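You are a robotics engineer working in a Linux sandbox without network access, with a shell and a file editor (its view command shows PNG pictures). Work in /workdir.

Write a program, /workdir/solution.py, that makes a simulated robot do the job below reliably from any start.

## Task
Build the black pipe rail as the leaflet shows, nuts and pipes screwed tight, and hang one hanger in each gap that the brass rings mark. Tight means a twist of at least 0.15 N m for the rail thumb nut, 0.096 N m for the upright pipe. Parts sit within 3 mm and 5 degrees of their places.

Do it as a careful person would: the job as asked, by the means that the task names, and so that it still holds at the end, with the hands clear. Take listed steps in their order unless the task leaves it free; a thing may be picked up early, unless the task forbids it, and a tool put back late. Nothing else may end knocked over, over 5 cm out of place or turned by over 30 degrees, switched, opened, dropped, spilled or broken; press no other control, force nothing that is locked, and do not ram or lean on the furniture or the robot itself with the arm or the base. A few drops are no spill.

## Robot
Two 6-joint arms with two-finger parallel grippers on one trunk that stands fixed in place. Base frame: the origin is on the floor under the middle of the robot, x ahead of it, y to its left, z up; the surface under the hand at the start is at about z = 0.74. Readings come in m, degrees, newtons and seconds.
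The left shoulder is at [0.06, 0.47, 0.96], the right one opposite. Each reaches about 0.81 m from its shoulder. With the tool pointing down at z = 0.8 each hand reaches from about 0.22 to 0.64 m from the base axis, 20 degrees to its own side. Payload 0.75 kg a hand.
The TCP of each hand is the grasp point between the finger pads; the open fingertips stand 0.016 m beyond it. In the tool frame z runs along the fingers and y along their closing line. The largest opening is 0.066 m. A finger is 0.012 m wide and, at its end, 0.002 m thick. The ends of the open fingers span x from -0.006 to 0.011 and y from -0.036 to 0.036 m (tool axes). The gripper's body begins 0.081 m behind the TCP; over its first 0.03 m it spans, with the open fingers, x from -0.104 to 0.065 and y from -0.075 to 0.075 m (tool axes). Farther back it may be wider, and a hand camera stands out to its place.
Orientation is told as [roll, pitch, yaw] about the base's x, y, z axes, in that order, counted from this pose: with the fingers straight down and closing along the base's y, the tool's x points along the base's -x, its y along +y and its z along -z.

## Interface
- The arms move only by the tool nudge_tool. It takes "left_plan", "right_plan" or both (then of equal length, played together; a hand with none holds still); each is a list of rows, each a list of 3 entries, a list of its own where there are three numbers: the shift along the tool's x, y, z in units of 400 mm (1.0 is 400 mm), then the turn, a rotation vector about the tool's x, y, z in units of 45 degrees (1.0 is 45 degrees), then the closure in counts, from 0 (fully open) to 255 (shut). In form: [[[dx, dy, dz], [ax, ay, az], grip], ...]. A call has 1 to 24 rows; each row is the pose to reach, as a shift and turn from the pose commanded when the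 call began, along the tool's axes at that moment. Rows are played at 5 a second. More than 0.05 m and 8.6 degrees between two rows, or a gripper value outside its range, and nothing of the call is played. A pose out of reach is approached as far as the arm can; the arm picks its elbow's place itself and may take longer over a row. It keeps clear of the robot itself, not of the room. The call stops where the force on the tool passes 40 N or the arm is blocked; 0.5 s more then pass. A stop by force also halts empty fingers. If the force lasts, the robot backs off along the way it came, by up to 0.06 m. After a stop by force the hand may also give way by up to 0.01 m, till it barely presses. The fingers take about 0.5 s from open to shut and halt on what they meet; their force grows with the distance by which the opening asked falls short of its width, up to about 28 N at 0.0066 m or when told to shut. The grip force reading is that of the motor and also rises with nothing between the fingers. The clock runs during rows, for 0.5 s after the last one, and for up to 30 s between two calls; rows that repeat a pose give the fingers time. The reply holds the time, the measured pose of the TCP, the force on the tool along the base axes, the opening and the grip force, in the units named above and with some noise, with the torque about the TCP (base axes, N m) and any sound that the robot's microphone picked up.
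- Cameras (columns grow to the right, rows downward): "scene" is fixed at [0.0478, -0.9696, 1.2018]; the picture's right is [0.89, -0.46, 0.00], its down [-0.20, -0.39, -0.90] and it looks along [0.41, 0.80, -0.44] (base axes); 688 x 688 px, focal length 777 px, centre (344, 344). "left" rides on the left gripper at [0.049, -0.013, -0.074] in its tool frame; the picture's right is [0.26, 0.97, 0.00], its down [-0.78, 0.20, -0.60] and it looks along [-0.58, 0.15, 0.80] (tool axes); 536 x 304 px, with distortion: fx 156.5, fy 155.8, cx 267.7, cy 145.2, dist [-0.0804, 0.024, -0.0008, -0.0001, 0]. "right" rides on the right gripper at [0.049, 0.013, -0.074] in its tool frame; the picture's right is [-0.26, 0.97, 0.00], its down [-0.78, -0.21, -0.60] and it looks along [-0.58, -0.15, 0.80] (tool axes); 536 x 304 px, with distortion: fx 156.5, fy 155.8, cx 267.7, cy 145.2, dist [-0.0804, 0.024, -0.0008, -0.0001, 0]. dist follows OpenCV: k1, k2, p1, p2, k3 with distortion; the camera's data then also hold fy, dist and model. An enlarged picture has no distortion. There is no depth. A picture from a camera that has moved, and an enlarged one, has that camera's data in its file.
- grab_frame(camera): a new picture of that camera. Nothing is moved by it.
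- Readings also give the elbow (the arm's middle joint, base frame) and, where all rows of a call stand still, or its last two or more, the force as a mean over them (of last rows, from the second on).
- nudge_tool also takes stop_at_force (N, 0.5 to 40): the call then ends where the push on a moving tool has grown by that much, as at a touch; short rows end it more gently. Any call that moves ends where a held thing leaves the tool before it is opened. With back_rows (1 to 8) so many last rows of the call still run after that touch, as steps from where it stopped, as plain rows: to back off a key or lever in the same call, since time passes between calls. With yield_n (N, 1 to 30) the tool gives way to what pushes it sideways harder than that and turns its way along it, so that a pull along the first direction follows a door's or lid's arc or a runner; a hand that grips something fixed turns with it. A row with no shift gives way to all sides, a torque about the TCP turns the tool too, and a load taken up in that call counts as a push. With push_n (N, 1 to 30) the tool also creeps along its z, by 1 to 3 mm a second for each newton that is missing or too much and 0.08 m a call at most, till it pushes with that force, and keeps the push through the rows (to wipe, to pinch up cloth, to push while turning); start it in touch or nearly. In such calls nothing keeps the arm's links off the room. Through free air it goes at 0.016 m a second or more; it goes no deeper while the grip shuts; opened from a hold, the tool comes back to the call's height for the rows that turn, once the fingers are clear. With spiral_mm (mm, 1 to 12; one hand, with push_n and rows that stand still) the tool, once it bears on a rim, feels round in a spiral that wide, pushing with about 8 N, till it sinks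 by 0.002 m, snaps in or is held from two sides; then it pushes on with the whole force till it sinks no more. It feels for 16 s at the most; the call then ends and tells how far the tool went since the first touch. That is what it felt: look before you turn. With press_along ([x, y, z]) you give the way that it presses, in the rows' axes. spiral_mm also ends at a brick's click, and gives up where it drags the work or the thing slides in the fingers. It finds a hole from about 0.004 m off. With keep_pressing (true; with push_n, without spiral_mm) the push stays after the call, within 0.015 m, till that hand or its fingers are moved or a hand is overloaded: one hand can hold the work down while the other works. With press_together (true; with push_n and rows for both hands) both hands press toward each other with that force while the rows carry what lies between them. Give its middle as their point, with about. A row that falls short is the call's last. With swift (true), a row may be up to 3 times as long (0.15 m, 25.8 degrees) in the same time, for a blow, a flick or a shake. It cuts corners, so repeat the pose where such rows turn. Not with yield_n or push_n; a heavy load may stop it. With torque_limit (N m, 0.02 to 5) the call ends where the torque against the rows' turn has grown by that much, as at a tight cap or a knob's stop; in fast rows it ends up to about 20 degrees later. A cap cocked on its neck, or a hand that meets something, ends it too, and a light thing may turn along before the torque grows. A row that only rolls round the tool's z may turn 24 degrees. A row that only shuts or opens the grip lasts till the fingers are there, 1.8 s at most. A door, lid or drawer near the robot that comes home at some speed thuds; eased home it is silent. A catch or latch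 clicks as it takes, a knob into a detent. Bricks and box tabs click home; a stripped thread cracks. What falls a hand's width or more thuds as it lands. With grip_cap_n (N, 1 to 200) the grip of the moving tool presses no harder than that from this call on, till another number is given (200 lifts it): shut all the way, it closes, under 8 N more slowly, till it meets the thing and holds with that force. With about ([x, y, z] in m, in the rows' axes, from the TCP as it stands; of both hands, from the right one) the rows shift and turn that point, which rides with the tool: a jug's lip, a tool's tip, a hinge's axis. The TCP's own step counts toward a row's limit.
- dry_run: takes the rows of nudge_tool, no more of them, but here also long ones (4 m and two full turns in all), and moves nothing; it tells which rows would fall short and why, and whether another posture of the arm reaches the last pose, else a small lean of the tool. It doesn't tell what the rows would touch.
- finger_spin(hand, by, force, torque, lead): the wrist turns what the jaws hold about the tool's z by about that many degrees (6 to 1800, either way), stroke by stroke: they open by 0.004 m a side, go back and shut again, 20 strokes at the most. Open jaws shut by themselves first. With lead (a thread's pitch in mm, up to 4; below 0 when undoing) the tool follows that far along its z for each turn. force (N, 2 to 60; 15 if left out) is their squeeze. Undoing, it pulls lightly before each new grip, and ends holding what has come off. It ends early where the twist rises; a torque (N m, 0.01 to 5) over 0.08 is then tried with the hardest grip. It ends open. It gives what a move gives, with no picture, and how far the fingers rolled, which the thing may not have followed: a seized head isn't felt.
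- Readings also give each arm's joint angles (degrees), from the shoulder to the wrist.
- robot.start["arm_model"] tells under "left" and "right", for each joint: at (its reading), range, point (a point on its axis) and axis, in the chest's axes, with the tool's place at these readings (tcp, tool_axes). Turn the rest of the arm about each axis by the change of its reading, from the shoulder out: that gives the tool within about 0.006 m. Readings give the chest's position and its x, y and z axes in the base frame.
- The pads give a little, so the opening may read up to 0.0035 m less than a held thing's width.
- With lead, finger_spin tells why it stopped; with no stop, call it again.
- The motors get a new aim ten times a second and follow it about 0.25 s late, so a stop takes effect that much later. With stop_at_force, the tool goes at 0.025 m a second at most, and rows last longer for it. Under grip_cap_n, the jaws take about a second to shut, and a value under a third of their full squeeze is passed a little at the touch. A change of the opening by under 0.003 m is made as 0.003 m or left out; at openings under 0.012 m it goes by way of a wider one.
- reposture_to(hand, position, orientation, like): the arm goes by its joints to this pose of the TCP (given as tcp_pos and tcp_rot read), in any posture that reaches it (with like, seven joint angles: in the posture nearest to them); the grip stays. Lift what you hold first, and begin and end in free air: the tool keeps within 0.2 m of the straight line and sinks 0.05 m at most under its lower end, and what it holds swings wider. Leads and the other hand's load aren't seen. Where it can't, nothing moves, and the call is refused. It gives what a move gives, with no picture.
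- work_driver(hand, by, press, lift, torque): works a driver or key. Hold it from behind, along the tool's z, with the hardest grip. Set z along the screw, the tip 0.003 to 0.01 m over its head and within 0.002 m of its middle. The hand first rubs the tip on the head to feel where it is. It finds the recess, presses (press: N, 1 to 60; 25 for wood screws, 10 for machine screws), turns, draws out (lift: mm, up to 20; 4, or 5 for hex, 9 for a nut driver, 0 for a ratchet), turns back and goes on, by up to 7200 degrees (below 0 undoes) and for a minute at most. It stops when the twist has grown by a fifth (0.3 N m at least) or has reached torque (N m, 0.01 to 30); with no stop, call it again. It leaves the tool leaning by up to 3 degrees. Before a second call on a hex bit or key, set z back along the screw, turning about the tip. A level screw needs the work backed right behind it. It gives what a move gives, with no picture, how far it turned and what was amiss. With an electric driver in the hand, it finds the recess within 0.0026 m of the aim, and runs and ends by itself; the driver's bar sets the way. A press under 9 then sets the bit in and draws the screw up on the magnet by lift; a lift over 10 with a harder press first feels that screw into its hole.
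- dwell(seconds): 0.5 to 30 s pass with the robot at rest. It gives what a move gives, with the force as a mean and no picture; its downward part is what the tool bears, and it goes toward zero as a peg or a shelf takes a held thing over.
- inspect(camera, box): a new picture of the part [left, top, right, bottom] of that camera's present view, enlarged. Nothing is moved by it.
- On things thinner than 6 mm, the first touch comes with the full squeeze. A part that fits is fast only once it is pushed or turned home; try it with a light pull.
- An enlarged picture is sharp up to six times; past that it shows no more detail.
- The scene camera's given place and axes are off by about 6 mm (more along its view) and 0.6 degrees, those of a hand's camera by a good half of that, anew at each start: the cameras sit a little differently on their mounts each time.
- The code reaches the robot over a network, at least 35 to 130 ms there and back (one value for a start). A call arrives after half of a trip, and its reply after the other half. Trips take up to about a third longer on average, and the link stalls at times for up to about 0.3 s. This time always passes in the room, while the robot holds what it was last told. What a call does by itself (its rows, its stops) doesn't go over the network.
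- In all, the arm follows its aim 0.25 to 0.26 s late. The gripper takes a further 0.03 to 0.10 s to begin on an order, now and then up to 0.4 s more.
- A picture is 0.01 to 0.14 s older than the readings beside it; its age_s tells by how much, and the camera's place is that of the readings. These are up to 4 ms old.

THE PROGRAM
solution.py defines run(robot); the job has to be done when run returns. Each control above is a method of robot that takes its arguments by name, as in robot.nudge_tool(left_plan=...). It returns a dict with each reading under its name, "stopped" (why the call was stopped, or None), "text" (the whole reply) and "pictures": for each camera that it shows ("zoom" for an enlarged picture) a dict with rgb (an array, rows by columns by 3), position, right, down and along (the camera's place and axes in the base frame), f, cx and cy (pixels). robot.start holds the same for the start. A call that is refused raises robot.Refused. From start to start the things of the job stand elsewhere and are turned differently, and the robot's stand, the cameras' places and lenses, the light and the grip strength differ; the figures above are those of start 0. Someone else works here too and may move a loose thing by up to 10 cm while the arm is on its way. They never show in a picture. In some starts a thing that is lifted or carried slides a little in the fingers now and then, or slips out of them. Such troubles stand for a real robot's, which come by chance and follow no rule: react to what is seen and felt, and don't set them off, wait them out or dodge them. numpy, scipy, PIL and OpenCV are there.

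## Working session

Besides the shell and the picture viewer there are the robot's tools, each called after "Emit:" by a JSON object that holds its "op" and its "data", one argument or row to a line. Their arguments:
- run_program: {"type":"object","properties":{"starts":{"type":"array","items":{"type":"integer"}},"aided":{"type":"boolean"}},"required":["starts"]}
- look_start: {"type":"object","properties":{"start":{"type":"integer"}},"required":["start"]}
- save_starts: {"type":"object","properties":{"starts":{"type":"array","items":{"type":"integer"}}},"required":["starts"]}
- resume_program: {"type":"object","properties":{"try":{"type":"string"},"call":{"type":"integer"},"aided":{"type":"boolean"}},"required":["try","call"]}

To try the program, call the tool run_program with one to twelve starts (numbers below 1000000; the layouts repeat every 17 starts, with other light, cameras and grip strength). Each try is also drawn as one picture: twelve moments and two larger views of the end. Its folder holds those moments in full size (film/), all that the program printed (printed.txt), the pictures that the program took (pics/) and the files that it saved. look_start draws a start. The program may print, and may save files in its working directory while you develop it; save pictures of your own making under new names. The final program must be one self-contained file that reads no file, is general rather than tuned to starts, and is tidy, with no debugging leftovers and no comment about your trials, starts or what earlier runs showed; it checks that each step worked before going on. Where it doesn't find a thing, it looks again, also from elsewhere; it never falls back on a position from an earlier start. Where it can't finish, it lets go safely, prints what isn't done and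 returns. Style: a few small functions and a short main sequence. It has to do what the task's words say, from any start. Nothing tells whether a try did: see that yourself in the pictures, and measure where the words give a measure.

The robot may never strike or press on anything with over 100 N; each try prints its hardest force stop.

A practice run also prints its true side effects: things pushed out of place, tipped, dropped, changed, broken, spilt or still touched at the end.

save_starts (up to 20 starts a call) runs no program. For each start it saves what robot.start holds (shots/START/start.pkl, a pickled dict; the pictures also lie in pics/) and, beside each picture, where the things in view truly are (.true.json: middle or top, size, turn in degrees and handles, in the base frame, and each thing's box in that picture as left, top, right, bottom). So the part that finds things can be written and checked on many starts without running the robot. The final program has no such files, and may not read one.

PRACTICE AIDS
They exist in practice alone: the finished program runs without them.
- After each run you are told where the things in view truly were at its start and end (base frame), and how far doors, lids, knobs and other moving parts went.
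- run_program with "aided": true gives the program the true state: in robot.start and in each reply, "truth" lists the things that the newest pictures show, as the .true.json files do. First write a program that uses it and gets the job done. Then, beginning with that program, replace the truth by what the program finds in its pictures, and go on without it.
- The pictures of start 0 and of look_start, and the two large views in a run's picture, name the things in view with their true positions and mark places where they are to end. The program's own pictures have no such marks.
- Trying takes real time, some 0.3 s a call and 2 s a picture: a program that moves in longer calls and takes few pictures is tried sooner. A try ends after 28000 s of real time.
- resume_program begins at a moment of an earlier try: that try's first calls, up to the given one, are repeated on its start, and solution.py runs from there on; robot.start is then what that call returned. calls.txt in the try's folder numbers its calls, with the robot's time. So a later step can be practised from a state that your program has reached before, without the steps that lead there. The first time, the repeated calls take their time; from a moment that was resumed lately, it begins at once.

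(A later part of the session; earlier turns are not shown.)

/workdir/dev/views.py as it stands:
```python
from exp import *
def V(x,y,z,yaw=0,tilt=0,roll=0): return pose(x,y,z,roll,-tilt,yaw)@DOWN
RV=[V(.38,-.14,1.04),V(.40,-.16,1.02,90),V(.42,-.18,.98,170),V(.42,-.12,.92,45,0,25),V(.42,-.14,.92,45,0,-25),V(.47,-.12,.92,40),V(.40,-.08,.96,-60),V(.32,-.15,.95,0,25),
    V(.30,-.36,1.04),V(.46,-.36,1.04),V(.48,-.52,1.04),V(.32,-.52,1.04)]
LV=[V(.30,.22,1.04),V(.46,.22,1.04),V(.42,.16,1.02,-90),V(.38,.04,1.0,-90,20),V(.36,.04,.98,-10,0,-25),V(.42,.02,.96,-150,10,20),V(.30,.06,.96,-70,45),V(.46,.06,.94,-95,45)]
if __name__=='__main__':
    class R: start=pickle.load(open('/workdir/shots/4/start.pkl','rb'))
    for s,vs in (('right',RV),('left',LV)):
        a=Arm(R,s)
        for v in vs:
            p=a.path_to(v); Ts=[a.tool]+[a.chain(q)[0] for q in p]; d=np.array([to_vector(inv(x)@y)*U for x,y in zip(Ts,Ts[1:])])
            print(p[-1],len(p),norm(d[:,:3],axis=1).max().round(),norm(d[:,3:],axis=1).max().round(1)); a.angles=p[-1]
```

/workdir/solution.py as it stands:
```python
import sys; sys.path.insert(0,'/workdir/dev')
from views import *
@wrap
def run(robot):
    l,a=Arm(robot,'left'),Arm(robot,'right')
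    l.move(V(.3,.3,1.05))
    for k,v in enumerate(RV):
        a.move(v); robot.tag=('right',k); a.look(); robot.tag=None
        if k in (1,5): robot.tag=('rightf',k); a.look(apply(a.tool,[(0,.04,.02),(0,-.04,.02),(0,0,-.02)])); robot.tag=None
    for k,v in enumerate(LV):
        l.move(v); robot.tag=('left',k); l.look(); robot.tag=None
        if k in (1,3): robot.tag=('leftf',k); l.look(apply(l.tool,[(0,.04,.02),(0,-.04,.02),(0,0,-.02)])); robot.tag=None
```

View /workdir/tmp/a.png

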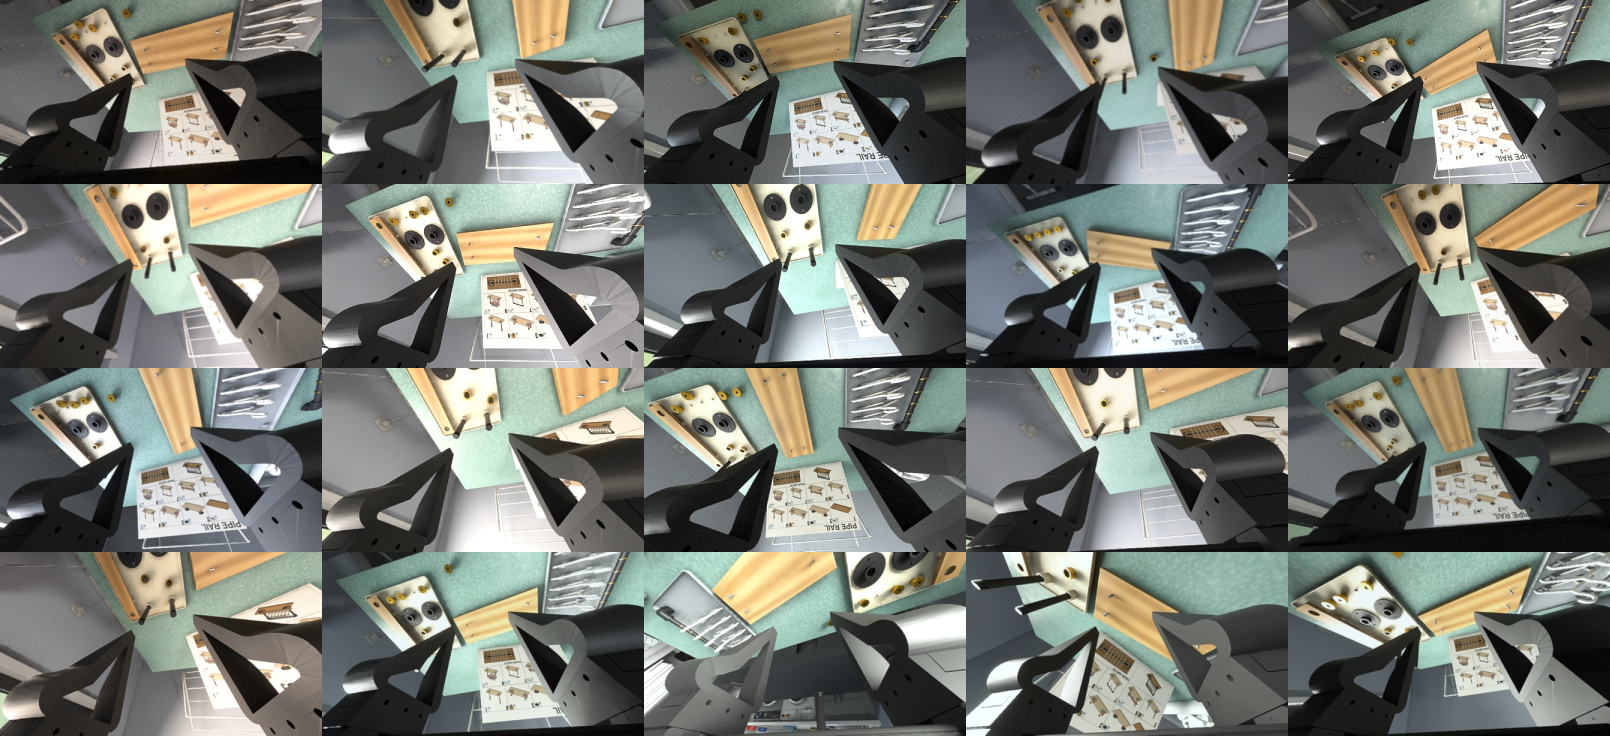

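```bash
cd /workdir; ls dev runs | head -80; wc -l dev/*.py solution.py
```

```text
dev:
__pycache__
arm.py
cal0.py
cal1.py
cal2.py
cal3.py
cal4.py
d1.py
d2.py
data.py
dbg.py
exp.py
geo.py
j1.py
j2.py
j3.py
kin.py
lay.py
parts.py
r1.py
rec.py
v1.py
v2.py
v3.py
v4.py
v5.py
v6.py
v7.py
v8.py
v9.py
views.py
vis0.py

runs:
002_start0
003_start0
004_start0
004_start13
004_start4
005_start4
006_start13
007_start13
008_start4
009_start4
010_start0
011_start13
012_start0
012_start13
012_start4
013_start0
013_start13
013_start4
014_start13
015_start0
016_start100
016_start101
016_start102
016_start103
016_start104
016_start105
016_start106
016_start107
016_start108
017_start109
017_start110
017_start111
017_start112
017_start113
017_start114
017_start115
017_start116
  200 dev/arm.py
   21 dev/cal0.py
   43 dev/cal1.py
   11 dev/cal2.py
   23 dev/cal3.py
   31 dev/cal4.py
   16 dev/d1.py
   33 dev/d2.py
   17 dev/data.py
   39 dev/dbg.py
   41 dev/exp.py
  238 dev/geo.py
   12 dev/j1.py
    7 dev/j2.py
   12 dev/j3.py
   32 dev/kin.py
   29 dev/lay.py
   42 dev/parts.py
    5 dev/r1.py
   16 dev/rec.py
   12 dev/v1.py
   13 dev/v2.py
   12 dev/v3.py
   21 dev/v4.py
    7 dev/v5.py
   14 dev/v6.py
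   32 dev/v7.py
   18 dev/v8.py
    5 dev/v9.py
   12 dev/views.py
   57 dev/vis0.py
   12 solution.py
 1083 total
```

```bash
cd /workdir; cat dev/geo.py dev/parts.py
```

```text
import cv2
import numpy as np
from numpy.linalg import inv, norm
from scipy.spatial import ConvexHull
from scipy.spatial.transform import Rotation

MM = 0.001
DEG = np.pi / 180


# ---------------------------------------------------------------- poses

def pose(x=0.0, y=0.0, z=0.0, roll=0.0, pitch=0.0, yaw=0.0):
    """A 4 x 4 pose from metres and degrees about the fixed x, y and z axes."""
    T = np.eye(4)
    T[:3, :3] = Rotation.from_euler("xyz", [roll, pitch, yaw], degrees=True).as_matrix()
    T[:3, 3] = x, y, z
    return T


def from_vector(v):
    """A pose from a shift and a rotation vector."""
    T = np.eye(4)
    T[:3, :3] = cv2.Rodrigues(np.array(v[3:], float))[0]
    T[:3, 3] = v[:3]
    return T


def to_vector(T):
    return np.r_[T[:3, 3], Rotation.from_matrix(T[:3, :3]).as_rotvec()]


def apply(T, points):
    return np.asarray(points) @ T[:3, :3].T + T[:3, 3]


def unit(v):
    return v / (norm(v, axis=-1, keepdims=True) + 1e-12)


def yaw_of(T):
    return np.arctan2(T[1, 0], T[0, 0]) / DEG


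DOWN = pose(pitch=180)


# ---------------------------------------------------------------- shapes

class Shape:
    """Edge points with their tangents, rods whose outline depends on the eye, and convex solids that hide things."""

    def __init__(self, edges=(), rods=(), solids=()):
        self.edges = np.reshape(edges, (-1, 2, 3))
        self.rods = list(rods)
        self.solids = list(solids)

    def __add__(self, other):
        return Shape(np.r_[self.edges, other.edges], self.rods + other.rods, self.solids + other.solids)

    def at(self, T):
        edges = np.stack([apply(T, self.edges[:, 0]), self.edges[:, 1] @ T[:3, :3].T], 1)
        return Shape(edges, [(apply(T, axis), r) for axis, r in self.rods], [planes @ inv(T) for planes in self.solids])

    def outline(self, eye):
        """All edge points and tangents for an eye, hidden ones included."""
        edges = [self.edges]
        for axis, r in self.rods:
            along = unit(axis[-1] - axis[0])
            out = eye - axis[0] - (eye - axis[0]) @ along * along
            c = min(r / norm(out), 1.0)
            for side in (1, -1):
                rim = r * (c * unit(out) + side * np.sqrt(1 - c * c) * np.cross(along, unit(out)))
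                edges.append(np.stack([axis + rim, np.broadcast_to(along, axis.shape)], 1))
        edges = np.concatenate(edges)
        return edges[:, 0], edges[:, 1]

    def hides(self, points, eye):
        """Which of the points lie behind one of the solids."""
        hidden = np.zeros(len(points), bool)
        rays = unit(eye - points)
        for planes in self.solids:
            depth = points @ planes[:, :3].T + planes[:, 3] + 0.1 * MM
            slope = rays @ planes[:, :3].T + 1e-12
            enter = np.where(slope < 0, -depth / slope, 0).max(1)
            leave = np.where(slope > 0, -depth / slope, np.inf).min(1)
            hidden |= np.minimum(leave, norm(eye - points, axis=1)) > np.maximum(enter, 0)
        return hidden


def solid(corners):
    return Shape(solids=[np.unique(ConvexHull(np.array(corners) * MM).equations.round(9), axis=0)])


def line(*corners, step=3):
    """Straight edges through the corners; like all shapes, given in mm."""
    edges = []
    for a, b in zip(np.array(corners[:-1], float), np.array(corners[1:], float)):
        n = max(round(norm(b - a) / step), 1)
        edges += [(MM * (a + (b - a) * (k + 0.5) / n), unit(b - a)) for k in range(n)]
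    return Shape(edges)


def circle(r, z, x=0, y=0, n=48):
    a = np.arange(n) * 2 * np.pi / n
    c, s = np.cos(a), np.sin(a)
    return Shape(np.stack([MM * np.c_[x + r * c, y + r * s, z + 0 * c], np.c_[-s, c, 0 * c]], 1))


def rod(r, z0, z1, x=0, y=0, n=10):
    """An upright cylinder without its rims."""
    axis = MM * np.c_[np.full(n, x), np.full(n, y), z0 + (z1 - z0) * (np.arange(n) + 0.5) / n]
    return Shape(rods=[(axis, r * MM)]) + solid([p for z in (z0, z1) for p in circle(r, z, x, y, 24).edges[:, 0] / MM])


def plank(length, width, thickness, step):
    """A board with its top at z = 0 and the edges of that top."""
    top = [(length / 2 * i, width / 2 * j, 0) for i, j in ((1, 1), (-1, 1), (-1, -1), (1, -1), (1, 1))]
    return line(*top, step=step) + solid(top + [(x, y, -thickness) for x, y, _ in top])


def join(shapes):
    return sum(shapes, Shape())


# ---------------------------------------------------------------- pictures

class Picture:
    """An undistorted picture, the camera's pose, and what may stand in its way."""

    def __init__(self, shot, camera, screen=Shape()):
        self.rgb, self.camera, self.screen = shot["rgb"], camera, screen
        self.f, self.centre = shot["f"], np.array([shot["cx"], shot["cy"]]) - 0.5
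        r, g, b = cv2.split(cv2.GaussianBlur(self.rgb.astype(np.float32), (0, 0), 0.8))
        grey = 0.3 * r + 0.59 * g + 0.11 * b
        colour = cv2.merge([grey, 1.5 * (r - g), 0.75 * ((r + g) / 2 - b)])
        scale = 8 * (cv2.dilate(grey, np.ones((9, 9))) + 30)[..., None]
        gx, gy = cv2.Sobel(colour, -1, 1, 0) / scale, cv2.Sobel(colour, -1, 0, 1) / scale
        self.tensor = cv2.merge([(gx * gx).sum(2), (gx * gy).sum(2), (gy * gy).sum(2)])

    def pixels(self, points):
        local = (points - self.camera[:3, 3]) @ self.camera[:3, :3]
        return self.centre + self.f * local[..., :2] / np.maximum(local[..., 2:], 1e-4)

    def normals(self, points, tangents):
        t = unit(self.pixels(points + 0.1 * MM * tangents) - self.pixels(points))
        return np.stack([t[..., 1], -t[..., 0]], -1)

    def shows(self, points):
        uv = self.pixels(points)
        seen = ((uv > 2) & (uv < np.array(self.rgb.shape[1::-1]) - 3)).all(1)
        seen[seen] = ~self.screen.hides(points[seen], self.camera[:3, 3])
        return seen

    def edges(self, shape, T):
        """The shape's edge points and tangents, in its own frame, that show with the shape at T."""
        eye = apply(inv(T), self.camera[:3, 3])
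        points, tangents = shape.outline(eye)
        seen = self.shows(apply(T, points))
        seen[seen] = ~shape.hides(points[seen], eye)
        return points[seen], tangents[seen]

    def contrast(self, uv, n):
        """How strong an edge with the normal n is at the pixels uv."""
        xx, xy, yy = np.moveaxis(cv2.remap(self.tensor, uv.astype(np.float32), None, cv2.INTER_LINEAR), -1, 0)
        across = xx * n[..., 0] ** 2 + 2 * xy * n[..., 0] * n[..., 1] + yy * n[..., 1] ** 2
        return np.sqrt(np.maximum(across - 3 * (xx + yy - across), 0))

    def nearest_edges(self, uv, n, reach):
        """The offset along n of the best edge near each pixel, and its weight."""
        d = np.arange(-reach - 1, reach + 1.1, 0.5)
        s = self.contrast(uv[:, None] + d[:, None] * n[:, None], n[:, None])
        before, here, after = s[:, :-2], s[:, 1:-1], s[:, 2:]
        weight = ((here > before) & (here >= after)) * edge_worth(here)
        best = np.arange(len(uv)), (weight * np.exp(-(d[1:-1] / reach) ** 2)).argmax(1)
        bend = np.minimum(before[best] - 2 * here[best] + after[best], -1e-9)
        return d[1:-1][best[1]] + np.clip(0.25 * (before[best] - after[best]) / bend, -0.5, 0.5), weight[best]


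def edge_worth(contrast):
    return contrast ** 2 / (contrast ** 2 + 0.03 ** 2)


def match(picture, shape, T, reach):
    """Pairs the shape's edge points with edges of the picture: points, pixels, normals and weights."""
    points, tangents = picture.edges(shape, T)
    if not len(points):
        return points, np.zeros((0, 2)), np.zeros((0, 2)), np.zeros(0)
    uv, n = picture.pixels(apply(T, points)), picture.normals(apply(T, points), tangents @ T[:3, :3].T)
    offset, weight = picture.nearest_edges(uv, n, reach)
    return points, uv + offset[:, None] * n, n, weight


def adjust(misses, weights, x, spread, reach):
    """Robust least squares of the pixel misses(x), with x held near zero by its spread. Gives x and its covariance."""
    for _ in range(3):
        r = misses(x)
        J = np.array([(misses(x + 1e-3 * step) - r) / 1e-3 for step in np.diag(spread)]).T
        w = 0.5 * weights / (1 + (3 * r / reach) ** 2) ** 2
        information = J.T @ (J * w[:, None]) + np.eye(len(x))
        x = x - spread * np.linalg.solve(information, J.T @ (w * r) + x / spread)
    return x, inv(information) * np.outer(spread, spread)


def refine(pictures, shape, guess, spread, reaches=(6, 4, 3, 2, 2)):
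    """The pose near the guess at which the shape's edges lie on those of the pictures, and the share that do."""
    x, spread = np.zeros(6), np.array(spread) * np.repeat([MM, DEG], 3)
    for reach in reaches:
        pairs = [match(picture, shape, guess @ from_vector(x), reach) for picture in pictures]
        weights = np.concatenate([pair[3] for pair in pairs])

        def misses(x):
            T = guess @ from_vector(x)
            return np.concatenate([((picture.pixels(apply(T, points)) - uv) * n).sum(1)
                                   for picture, (points, uv, n, _) in zip(pictures, pairs)])
        x, _ = adjust(misses, weights, x, spread, reach)
    return guess @ from_vector(x), (weights * (abs(misses(x)) < 1.2)).sum() / max(len(weights), 20)


def scores(picture, shape, T, shifts):
    """How well the shape fits the picture at T plus each of the shifts."""
    points, tangents = picture.edges(shape, T)
    if len(points) < 10:
        return np.zeros(len(shifts))
    points, tangents = apply(T, points), tangents @ T[:3, :3].T
    n = picture.normals(points, tangents)
    return np.concatenate([edge_worth(picture.contrast(picture.pixels(points + some[:, None]), n)).sum(1)
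                           for some in np.array_split(shifts, len(shifts) // 4000 + 1)])


def search(pictures, shape, guess, span, turns=(0,), step=None):
    """The best pose on a grid of shifts within span (mm along the guess's axes) and of turns about its z."""
    step = step or max(1.5 * norm(p.camera[:3, 3] - guess[:3, 3]) / p.f / MM for p in pictures)
    grid = np.meshgrid(*[np.arange(-(s // step), s // step + 1) * step * MM for s in span])
    shifts = np.stack(grid, -1).reshape(-1, 3) @ guess[:3, :3].T
    table = np.array([sum(scores(p, shape, guess @ pose(yaw=turn), shifts) for p in pictures) for turn in turns])
    turn, shift = np.unravel_index(table.argmax(), table.shape)
    return pose(*shifts[shift]) @ guess @ pose(yaw=turns[turn])
from geo import *

# ---------------------------------------------------------------- the parts, each with its origin under its middle

TABLE = 0.74
BOARD = 0.021
POST = 0.125
STUD = 0.028


def finger(side, gap):
    """One finger in the tool frame: the edges near its tip and its bulk."""
    def out(points):
        return [(x, side * (y + gap / 2 / MM), z) for x, y, z in points]
    blade = [(9.5, -0.3, 17), (-4.5, -0.3, 17), (9.5, 3, 17), (-4.5, 3, 17), (20, 4, -36), (20, 26, -36),
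             (-14, 5, -58), (-14, 34, -58)]
    root = [(x, y, z) for x, z in ((20, -36), (29, -48), (29, -58), (24, -80), (-14, -80), (-14, -58)) for y in (4, 35)]
    edges = line(*out([(8.3, 0, 16), (-3.6, 0, 16), (-10.3, 5.4, -40)])) + line(*out([(8.3, 1.8, 16), (15.6, 17.8, -20)]))
    return edges, solid(out(blade)) + solid(out(root))


def stud(x, y):
    return rod(3, 0, 20, x, y, n=8) + circle(2, 22.2, x, y, n=12)


PLANK = plank(339.4, 139.4, 20, step=6)
BASE = PLANK + join(stud(x, y) for x in (-125, 125) for y in (-28, 28))
FLANGE = (circle(37.9, 0) + circle(37.9, 5) + rod(37.9, 0, 5, n=2) + rod(13.9, 5, 17, n=4) + circle(13.9, 17, n=32)
          + circle(10.1, 17, n=32) + circle(3.6, 5, 0, 28, n=20) + circle(3.6, 5, 0, -28, n=20))
NUT = circle(11.8, 21) + circle(3.45, 21, n=24) + rod(12, 10, 21, n=5) + circle(12, 10, n=32) + rod(7.9, 0, 10, n=4)
COLLAR = circle(13, 20) + circle(9.4, 20) + rod(13, 0, 20) + circle(13, 0, n=32)
PIPE = rod(8.4, 28, 148, n=30) + circle(6.8, 150, n=32)
BRACE = (plank(295.6, 43.8, 10, step=5) + circle(9.7, 0, 125) + circle(9.7, 0, -125)).at(pose(z=10 * MM))


def band(r, z0, z1, x=0):
    return rod(r, z0, z1, x, n=(z1 - z0 + 1) // 2) + circle(r, z0, x, n=24) + circle(r, z1, x, n=24)


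RINGS = join(band(10.3, z - 1, z + 1) for z in range(-64, 65, 32))
TUBE = rod(8.4, -98, 98, n=50) + RINGS + join(band(13, z, z + 6) for z in (-104, 98)) + rod(11.4, -117, -104) + rod(11.4, 104, 117)
RAIL = TUBE.at(pose(z=28 * MM, pitch=90)) + band(13.8, 0, 14, 125) + band(13.8, 0, 14, -125)
```

```bash
cd /workdir; cat dev/arm.py dev/exp.py dev/views.py dev/data.py dev/dbg.py solution.py
```

```text
from parts import *

# ---------------------------------------------------------------- an arm

JOINTS = [0, 1, 3, 4, 5, 6]
PLAY = np.array([0.2, 0.72, 0.3, 0.13, 0.17, 0.28])    # degrees that a joint's aim leads it by, for its friction
SAG = np.array([0, 0.19, 0.16, 0, 0, 0])               # degrees a joint gives for each N m of the arm's weight
ERROR_SPREAD = np.r_[[3, 1, 1, 4, 3, 4], [4 * MM] * 3, [0.35 * DEG] * 3]


class Trouble(Exception):
    """A step did not work."""


def camera_pose(shot):
    T = pose(*shot["position"])
    T[:3, :3] = Rotation.from_matrix(np.array([shot["right"], shot["down"], shot["along"]]).T).as_matrix()
    return T


class Arm:
    """An arm with its camera. Poses are true ones: the joints' and the camera mount's errors are taken out."""

    def __init__(self, robot, side):
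        self.robot, self.side = robot, side
        model, chest = robot.start["arm_model"][side], np.array(robot.start["chest position"])
        self.axes = unit(np.array(model["axis"])[JOINTS])
        self.pivots = np.array(model["point"])[JOINTS] + chest
        self.limits = np.array(model["range"])[JOINTS]
        self.rest = np.array(model["at"])[JOINTS]
        self.rest_tool = pose(*(model["tcp"] + chest))
        self.rest_tool[:3, :3] = Rotation.from_matrix(np.array(model["tool_axes"]).T).as_matrix()
        self.lens = robot.start["pictures"][side]
        self.mount = inv(self.rest_tool) @ camera_pose(self.lens)
        self.mount[:3, 3] = 0.0486, np.copysign(0.0129, self.mount[1, 3]), -0.074
        self.lens_offset = self.lens["position"] - (self.rest_tool @ self.mount)[:3, 3]
        self.errors = np.zeros(12)
        self.angles, self.slack, self.closure = self.rest.copy(), np.zeros(6), 0
        self.note(robot.start); self.count = 0

    # kinematics

    def chain(self, angles):
        """The tool's pose, and the joints' axes and pivots."""
        T, axes, pivots = np.eye(4), [], []
        for axis, pivot, turn in zip(self.axes, self.pivots, (angles - self.rest) * DEG):
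            axes.append(T[:3, :3] @ axis)
            pivots.append(apply(T, pivot))
            joint = from_vector(np.r_[0, 0, 0, axis * turn])
            joint[:3, 3] = pivot - joint[:3, :3] @ pivot
            T = T @ joint
        return T @ self.rest_tool, np.array(axes), np.array(pivots)

    def solve(self, goal, angles):
        """The joint angles near the given ones that bring the tool to the goal, or None."""
        for _ in range(40):
            T, axes, pivots = self.chain(angles)
            miss = np.r_[goal[:3, 3] - T[:3, 3], to_vector(goal @ inv(T))[3:]]
            if abs(miss).max() < 1e-6:
                return angles
            step = np.linalg.lstsq(np.c_[np.cross(axes, T[:3, 3] - pivots), axes].T, miss, rcond=None)[0] / DEG
            angles = (angles + step * min(1, 25 / abs(step).max()) + 180) % 360 - 180
            angles[2] = max(angles[2], 5)
        return None

    def angles_for(self, goal, near=None):
        """The readings at which the tool truly is at the goal, or None."""
        if near is None:
            heading = np.arctan2(*(goal[:2, 3] - self.pivots[0, :2])[::-1]) / DEG
            near = np.array([heading * self.axes[0, 2], 30, 80, 0, 60, 0])
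            near[5] = yaw_of(inv(self.chain(near)[0]) @ goal) * np.sign(self.axes[5] @ self.rest_tool[:3, 2])
        angles = self.solve(goal, near + self.errors[:6])
        if angles is not None and (abs(angles - self.errors[:6] - self.limits.mean(1)) < np.ptp(self.limits, axis=1) / 2 - 2).all():
            return angles - self.errors[:6]
        return None

    def sag(self, angles):
        T, axes, pivots = self.chain(angles)
        weights = [((pivots[1] + pivots[2]) / 2, 7.8), ((pivots[2] + pivots[4]) / 2, 8.8), (apply(T, [0, 0, -0.12]), 7.8)]
        moments = [sum(np.cross(p - pivots[j], [0, 0, -w]) @ axes[j] for p, w in weights[j - 1:]) for j in (1, 2)]
        return SAG * np.r_[0, moments, 0, 0, 0]

    @property
    def tool(self):
        return self.chain(self.angles + self.errors[:6])[0]

    def camera(self, angles, errors):
        return self.chain(angles + errors[:6])[0] @ from_vector(errors[6:]) @ self.mount

    # readings

    def note(self, reply):
        self.reply, self.gap = reply, reply[self.side + "_finger_gap"]
        read = pose(*reply[self.side + "_tcp_pos"], *reply[self.side + "_tcp_rot"]) @ DOWN
        self.note_pose(read, np.array(reply[self.side + "_joint angles"])[JOINTS])

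    def note_pose(self, read, rough):
        fine = self.solve(read, rough)
        angles = rough if fine is None or abs(fine - rough).max() > 1 else fine
        self.slack = np.clip(self.slack - (angles - self.angles), -PLAY, PLAY)
        self.angles = angles

    def look(self, points=None, margin=10 * MM):
        """A picture of these points and a margin round them, or of the whole view."""
        box = [0, 0, *self.lens["rgb"].shape[1::-1]]
        if points is not None:
            local = apply(inv(self.camera(self.angles, self.errors)), np.reshape(points, (-1, 3)))
            local[:, 2] = np.maximum(local[:, 2], 0.4 * norm(local, axis=1))
            uv = cv2.projectPoints(local, np.zeros(3), np.zeros(3), np.diag([1.0, 1, 1]), np.array(self.lens["dist"]))[0]
            uv = uv[:, 0] * self.lens["f"] + [self.lens["cx"], self.lens["cy"]]
            half = np.maximum(np.ptp(uv, axis=0) / 2 + margin * self.lens["f"] / local[:, 2].min(), 26)
            half = np.minimum(half, np.array(box[2:]) / 2)
            middle = np.clip((uv.min(0) + uv.max(0)) / 2, half, box[2:] - half)
            box = [int(v) for v in np.r_[middle - half, middle + half]]
        shot = self.robot.inspect(camera=self.side, box=box)["pictures"]["zoom"]
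        self.note_pose(pose(*-self.lens_offset) @ camera_pose(shot) @ inv(self.mount), self.angles)
        screen = join(finger(side, self.gap)[1] for side in (1, -1)).at(self.tool)
        picture = Picture(shot, self.camera(self.angles, self.errors), screen)
        picture.angles = self.angles
        return picture

    # motion

    def play(self, aims, **options):
        """Sends rows: the joints' aims, without the sag."""
        start = self.angles + self.slack
        origin = inv(self.chain(start - self.sag(start))[0])
        steps = [to_vector(origin @ self.chain(aim - self.sag(aim))[0]) for aim in aims]
        rows = [[list(step[:3] / 0.4), list(step[3:] / DEG / 45), self.closure] for step in steps]
        reply = self.robot.nudge_tool(**{self.side + "_plan": rows}, **options)
        self.slack = aims[-1] - self.angles
        self.note(reply)
        return reply["stopped"]

    def follow(self, path, **options):
        """Moves through the joint angles of the path; each joint's aim leads it by its play."""
        for first in range(0, len(path), 24):
            aims, here, slack = [], self.angles, self.slack
            for angles in path[first:first + 24]:
                slack = np.clip(slack + 2 * PLAY * (angles - here) / 0.15, -PLAY, PLAY)
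                aims.append(angles + slack)
                here = angles
            stopped = self.play(aims, **options)
            if stopped:
                return stopped
        return None

    def path_to(self, goal, step=30 * MM):
        """Joint angles along the straight line to the goal."""
        start, end, path = self.tool[:3, 3], self.angles_for(goal), []
        if end is None:
            raise Trouble(f"the {self.side} hand does not reach {goal[:3, 3].round(3)}")
        turns = [self.chain(self.angles + (end - self.angles) * k / 8)[0] for k in range(9)]
        turn = 8 * max(norm(to_vector(inv(a) @ b)[3:]) for a, b in zip(turns, turns[1:])) / DEG
        n = int(max(norm(goal[:3, 3] - start) / step, turn / min(6.5, step / MM / 2))) + 1
        for share in np.arange(1, n + 1) / n:
            rough = self.angles + (end - self.angles) * share
            T = self.chain(rough + self.errors[:6])[0]
            T[:3, 3] = start + (goal[:3, 3] - start) * share
            angles = self.angles_for(T, rough)
            path.append(rough if angles is None else angles)
        return path

    def move(self, goal, step=30 * MM, **options):
        return self.follow(self.path_to(goal, step), **options)

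    def miss(self, goal):
        """How far the tool is off the goal: across and up in mm, and turned in degrees."""
        shift = (goal[:3, 3] - self.tool[:3, 3]) / MM
        return np.array([norm(shift[:2]), abs(shift[2]), norm(to_vector(inv(self.tool) @ goal)[3:]) / DEG])

    def arrive(self, goal, within=(0.7, 1.0, 0.8), back=(0, 0, 1)):
        """Comes to the goal from behind, briskly and with every joint moving, again and again until it is that near."""
        end = self.angles_for(goal)
        away = self.angles_for(pose(*18 * MM * np.array(back)) @ goal, end) - end
        away += np.copysign(0.9, away)
        self.move(self.chain(end + away + self.errors[:6])[0])
        aim = end - np.copysign(PLAY, away)
        for k in range(12):
            self.play([aim + away] * 3 + [aim + away / 2, aim])
            self.count += 1
            if (self.miss(goal) < within).all():
                return
            aim = self.angles + self.slack + (end - self.angles) * max(1 / (k + 1), 0.4)

    def step(self, shift, rows=1, **options):
        """Goes on by a short way, with no allowance for play."""
        change = self.angles_for(pose(*shift) @ self.tool, self.angles) - self.angles
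        return self.play([self.angles + self.slack + change * (k + 1) / rows for k in range(rows)], **options)

    def roll(self, turn, pace=22, **options):
        """Turns the last joint alone."""
        n = int(abs(turn) / pace) + 1
        return self.play([self.angles + self.slack + np.r_[0, 0, 0, 0, 0, turn * (k + 1) / n] for k in range(n)], **options)

    def grip(self, gap, **options):
        """Opens or shuts the fingers to this gap."""
        self.closure = int(np.clip(255 * (1 - gap / 0.0648), 0, 255))
        self.play([self.angles + self.slack] * 2, **options)
        return self.gap
"""dev helpers for aided experiments"""
from arm import *
from dbg import draw, sheet, U, pickle
from rec import Rec
import traceback
ERR={0:[-0.1,-0.01,0.15,0.04,0.39,-0.93,0.82,1.7,4.65,-0.07,0.54,0],4:[-0.43,0.41,-0.22,-0.3,1.4,-0.29,0.34,1.83,-3.7,0.15,-0.11,0],13:[1.74,0.49,-0.43,-4.36,0.04,3.27,-2.98,-1.5,-1.64,0.18,0.13,0]}
def start_no():
    import os; return int(os.getcwd().split('start')[-1].split('_')[0])
def known(a):
    e=np.array(ERR[start_no()],float); e[6:]/=U; a.errors=e
def truth(r,n): return [pose(*t['centre'][:2],t['foot_top_z'][0],yaw=t['yaw']) for t in r['truth'] if t['name']==n]
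def wrap(f):
    def run(robot):
        robot=Rec(robot)
        try: f(robot)
        except Exception: traceback.print_exc()
        robot.save()
    return run
def shot(pic,items,name):
    cv2.imwrite(f'dbg_{name}.png',draw(pic,items,name,sc=1)[...,::-1])
def find(a,shape,guess,span=8,turns=(0,),spread=(5,5,3,.5,.5,3),name=None,pts=None):
    p=a.look(apply(guess,shape.edges[:,0]) if pts is None else pts,span*MM)
    T=search([p],shape,guess,(span,span,0),turns); T,s=refine([p],shape,T,spread)
    print('find',name,to_vector(inv(guess)@T)*U,'%.2f'%s)
    if name: shot(p,[(shape,T)],name)
    return T
def upright(T): return pose(*T[:3,3],yaw=yaw_of(T))
def say(a,t=""): print(t,(a.tool[:3,3]*1e3).round(1),"F",a.reply[a.side+"_force"],"M",a.reply[a.side+"_moment"],"gap",a.gap,a.reply["stopped"],[l for l in a.reply["text"].split("\n") if not l.startswith(("left","right","chest","time","stopped"))] or "")
def scene(robot,P,size):
    z=robot.start['pictures']['scene']; d=P-z['position']; Z=d@z['along']; x,y=z['cx']+z['f']*(d@z['right'])/Z,z['cy']+z['f']*(d@z['down'])/Z; h=z['f']*size/2/Z
    robot.inspect(camera='scene',box=[int(max(x-h,0)),int(max(y-h,0)),int(min(x+h,688)),int(min(y+h,688))])
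def hold(z,yaw=0,x=-0.0025): return pose(z=z*MM,yaw=yaw)@DOWN@pose(x,0,-0.016)
def pick(a,shape,T,G,gap,name,turns=(0,)):
    a.grip(gap); a.move(pose(z=0.1)@T@G); a.move(pose(z=0.035)@T@G)
    T=upright(find(a,shape,T,name=name,turns=turns,spread=(5,5,2,.3,.3,3)))
    a.arrive(T@G,(1,1,1)); print('miss',a.miss(T@G),a.count); a.grip(0); say(a,'grip')
    H=inv(a.tool)@T; a.move(pose(z=0.05)@a.tool,10*MM)
    return inhand(a,shape,H,name+'h')
def inhand(a,shape,H,name):
    T=a.tool@H; p=a.look(apply(T,shape.edges[:,0]),4*MM); T,s=refine([p],shape,a.tool@H,(2,2,1,2,2,2)); shot(p,[(shape,T)],name)
    print('inhand',to_vector(inv(a.tool@H)@T)*U,'%.2f'%s); return inv(a.tool)@T
from exp import *
def V(x,y,z,yaw=0,tilt=0,roll=0): return pose(x,y,z,roll,-tilt,yaw)@DOWN
RV=[V(.38,-.14,1.04),V(.40,-.16,1.02,90),V(.42,-.18,.98,170),V(.42,-.12,.92,45,0,25),V(.42,-.14,.92,45,0,-25),V(.47,-.12,.92,40),V(.40,-.08,.96,-60),V(.32,-.15,.95,0,25),
    V(.30,-.36,1.04),V(.46,-.36,1.04),V(.48,-.52,1.04),V(.32,-.52,1.04)]
LV=[V(.30,.22,1.04),V(.46,.22,1.04),V(.42,.16,1.02,-90),V(.38,.04,1.0,-90,20),V(.36,.04,.98,-10,0,-25),V(.42,.02,.96,-150,10,20),V(.30,.06,.96,-70,45),V(.46,.06,.94,-95,45)]
if __name__=='__main__':
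    class R: start=pickle.load(open('/workdir/shots/4/start.pkl','rb'))
    for s,vs in (('right',RV),('left',LV)):
        a=Arm(R,s)
        for v in vs:
            p=a.path_to(v); Ts=[a.tool]+[a.chain(q)[0] for q in p]; d=np.array([to_vector(inv(x)@y)*U for x,y in zip(Ts,Ts[1:])])
            print(p[-1],len(p),norm(d[:,:3],axis=1).max().round(),norm(d[:,3:],axis=1).max().round(1)); a.angles=p[-1]
from exp import *
import glob, lay
def load(s,log=None):
    L=pickle.load(open(log or glob.glob(f'/workdir/runs/01[67]_start{s}/log.pkl')[0],'rb'))
    class R: start=L[0][2]
    A={k:Arm(R,k) for k in('left','right')}; P={}
    for n,kw,r,tag in L[1:]:
        if n=='inspect' and kw['camera'] in A:
            a=A[kw['camera']]
            class Fake:
                def inspect(self,**k): return r
            a.robot=Fake(); P[tag]=a.look()
        elif 'left_tcp_pos' in r:
            for a in A.values(): a.note(r)
    return A,P
def things(s,name): return [t for t in lay.things(s%17) if t['name']==name]
def true_pose(t,z=None): return pose(*t['centre'][:2],t['foot_top_z'][0] if z is None else z,yaw=t['yaw'])
from geo import *
import pickle
np.set_printoptions(precision=2,suppress=True,linewidth=170)
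U=np.repeat([1e3,1/DEG],3)
def tool(r,side='right'): return pose(*r[side+'_tcp_pos'],*r[side+'_tcp_rot'])@DOWN
def campose(p):
    T=np.eye(4); T[:3,:3]=Rotation.from_matrix(np.array([p['right'],p['down'],p['along']]).T).as_matrix(); T[:3,3]=p['position']; return T
def draw(pic,items,text='',sc=1.5,gamma=0.7):
    im=cv2.resize((255*(pic.rgb/255.)**gamma).astype(np.uint8),None,fx=sc,fy=sc,interpolation=cv2.INTER_CUBIC)
    for k,(shape,T) in enumerate(items):
        P,_=pic.edges(shape,T)
        for u,v in pic.pixels(apply(T,P)): cv2.circle(im,(int(((u+.5)*sc-.5)*16),int(((v+.5)*sc-.5)*16)),14,[(255,0,0),(0,90,255),(255,0,255)][k%3],-1,cv2.LINE_AA,4)
    cv2.putText(im,text,(3,14),0,0.5,(255,0,255),1); return im
def sheet(ims,cols=2,name='a'):
    H=max(i.shape[0] for i in ims); W=max(i.shape[1] for i in ims); M=np.zeros((H*((len(ims)+cols-1)//cols),W*cols,3),np.uint8)
    for k,i in enumerate(ims): M[k//cols*H:k//cols*H+i.shape[0],k%cols*W:k%cols*W+i.shape[1]]=i
    cv2.imwrite(f'/workdir/tmp/{name}.png',M[...,::-1])
def fit_dims(make,d0,items,sd=1.0,reaches=(8,6,4,3,2,2),spread=(5,5,5,3,3,3)):
    """items: list of ([pictures],T). make(dims)->Shape with a fixed number of points"""
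    d0=np.array(d0,float); nd=len(d0); x=np.zeros(nd+6*len(items))
    sp=np.r_[np.broadcast_to(sd,nd),np.tile(np.array(spread)/U,len(items))]
    for reach in reaches:
        S=make(d0+x[:nd]); pairs=[]
        for k,(pics,T0) in enumerate(items):
            T=T0@from_vector(x[nd+6*k:nd+6*k+6])
            for p in pics:
                eye=apply(inv(T),p.camera[:3,3]); P,t=S.outline(eye); seen=p.shows(apply(T,P))&~S.hides(P,eye)
                if not seen.any(): continue
                W=apply(T,P[seen]); uv=p.pixels(W); n=p.normals(W,t[seen]@T[:3,:3].T); o,w=p.nearest_edges(uv,n,reach)
                pairs.append((k,p,eye,seen,uv+o[:,None]*n,n,w))
        cache={}
        def misses(x):
            key=x[:nd].tobytes()
            if key not in cache: cache[key]=make(d0+x[:nd])
            S=cache[key]
            return np.concatenate([((p.pixels(apply(items[k][1]@from_vector(x[nd+6*k:nd+6*k+6]),S.outline(eye)[0][seen]))-uv)*n).sum(1) for k,p,eye,seen,uv,n,w in pairs])
        x,cov=adjust(misses,np.concatenate([p[-1] for p in pairs]),x,sp,reach)
    print('dims',d0+x[:nd],'+-',np.sqrt(np.diag(cov))[:nd],'med %.2f'%np.median(abs(misses(x))))
    return make(d0+x[:nd]),[T@from_vector(x[nd+6*k:nd+6*k+6]) for k,(p,T) in enumerate(items)]
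import sys; sys.path.insert(0,'/workdir/dev')
from views import *
@wrap
def run(robot):
    l,a=Arm(robot,'left'),Arm(robot,'right')
    l.move(V(.3,.3,1.05))
    for k,v in enumerate(RV):
        a.move(v); robot.tag=('right',k); a.look(); robot.tag=None
        if k in (1,5): robot.tag=('rightf',k); a.look(apply(a.tool,[(0,.04,.02),(0,-.04,.02),(0,0,-.02)])); robot.tag=None
    for k,v in enumerate(LV):
        l.move(v); robot.tag=('left',k); l.look(); robot.tag=None
        if k in (1,3): robot.tag=('leftf',k); l.look(apply(l.tool,[(0,.04,.02),(0,-.04,.02),(0,0,-.02)])); robot.tag=None
```

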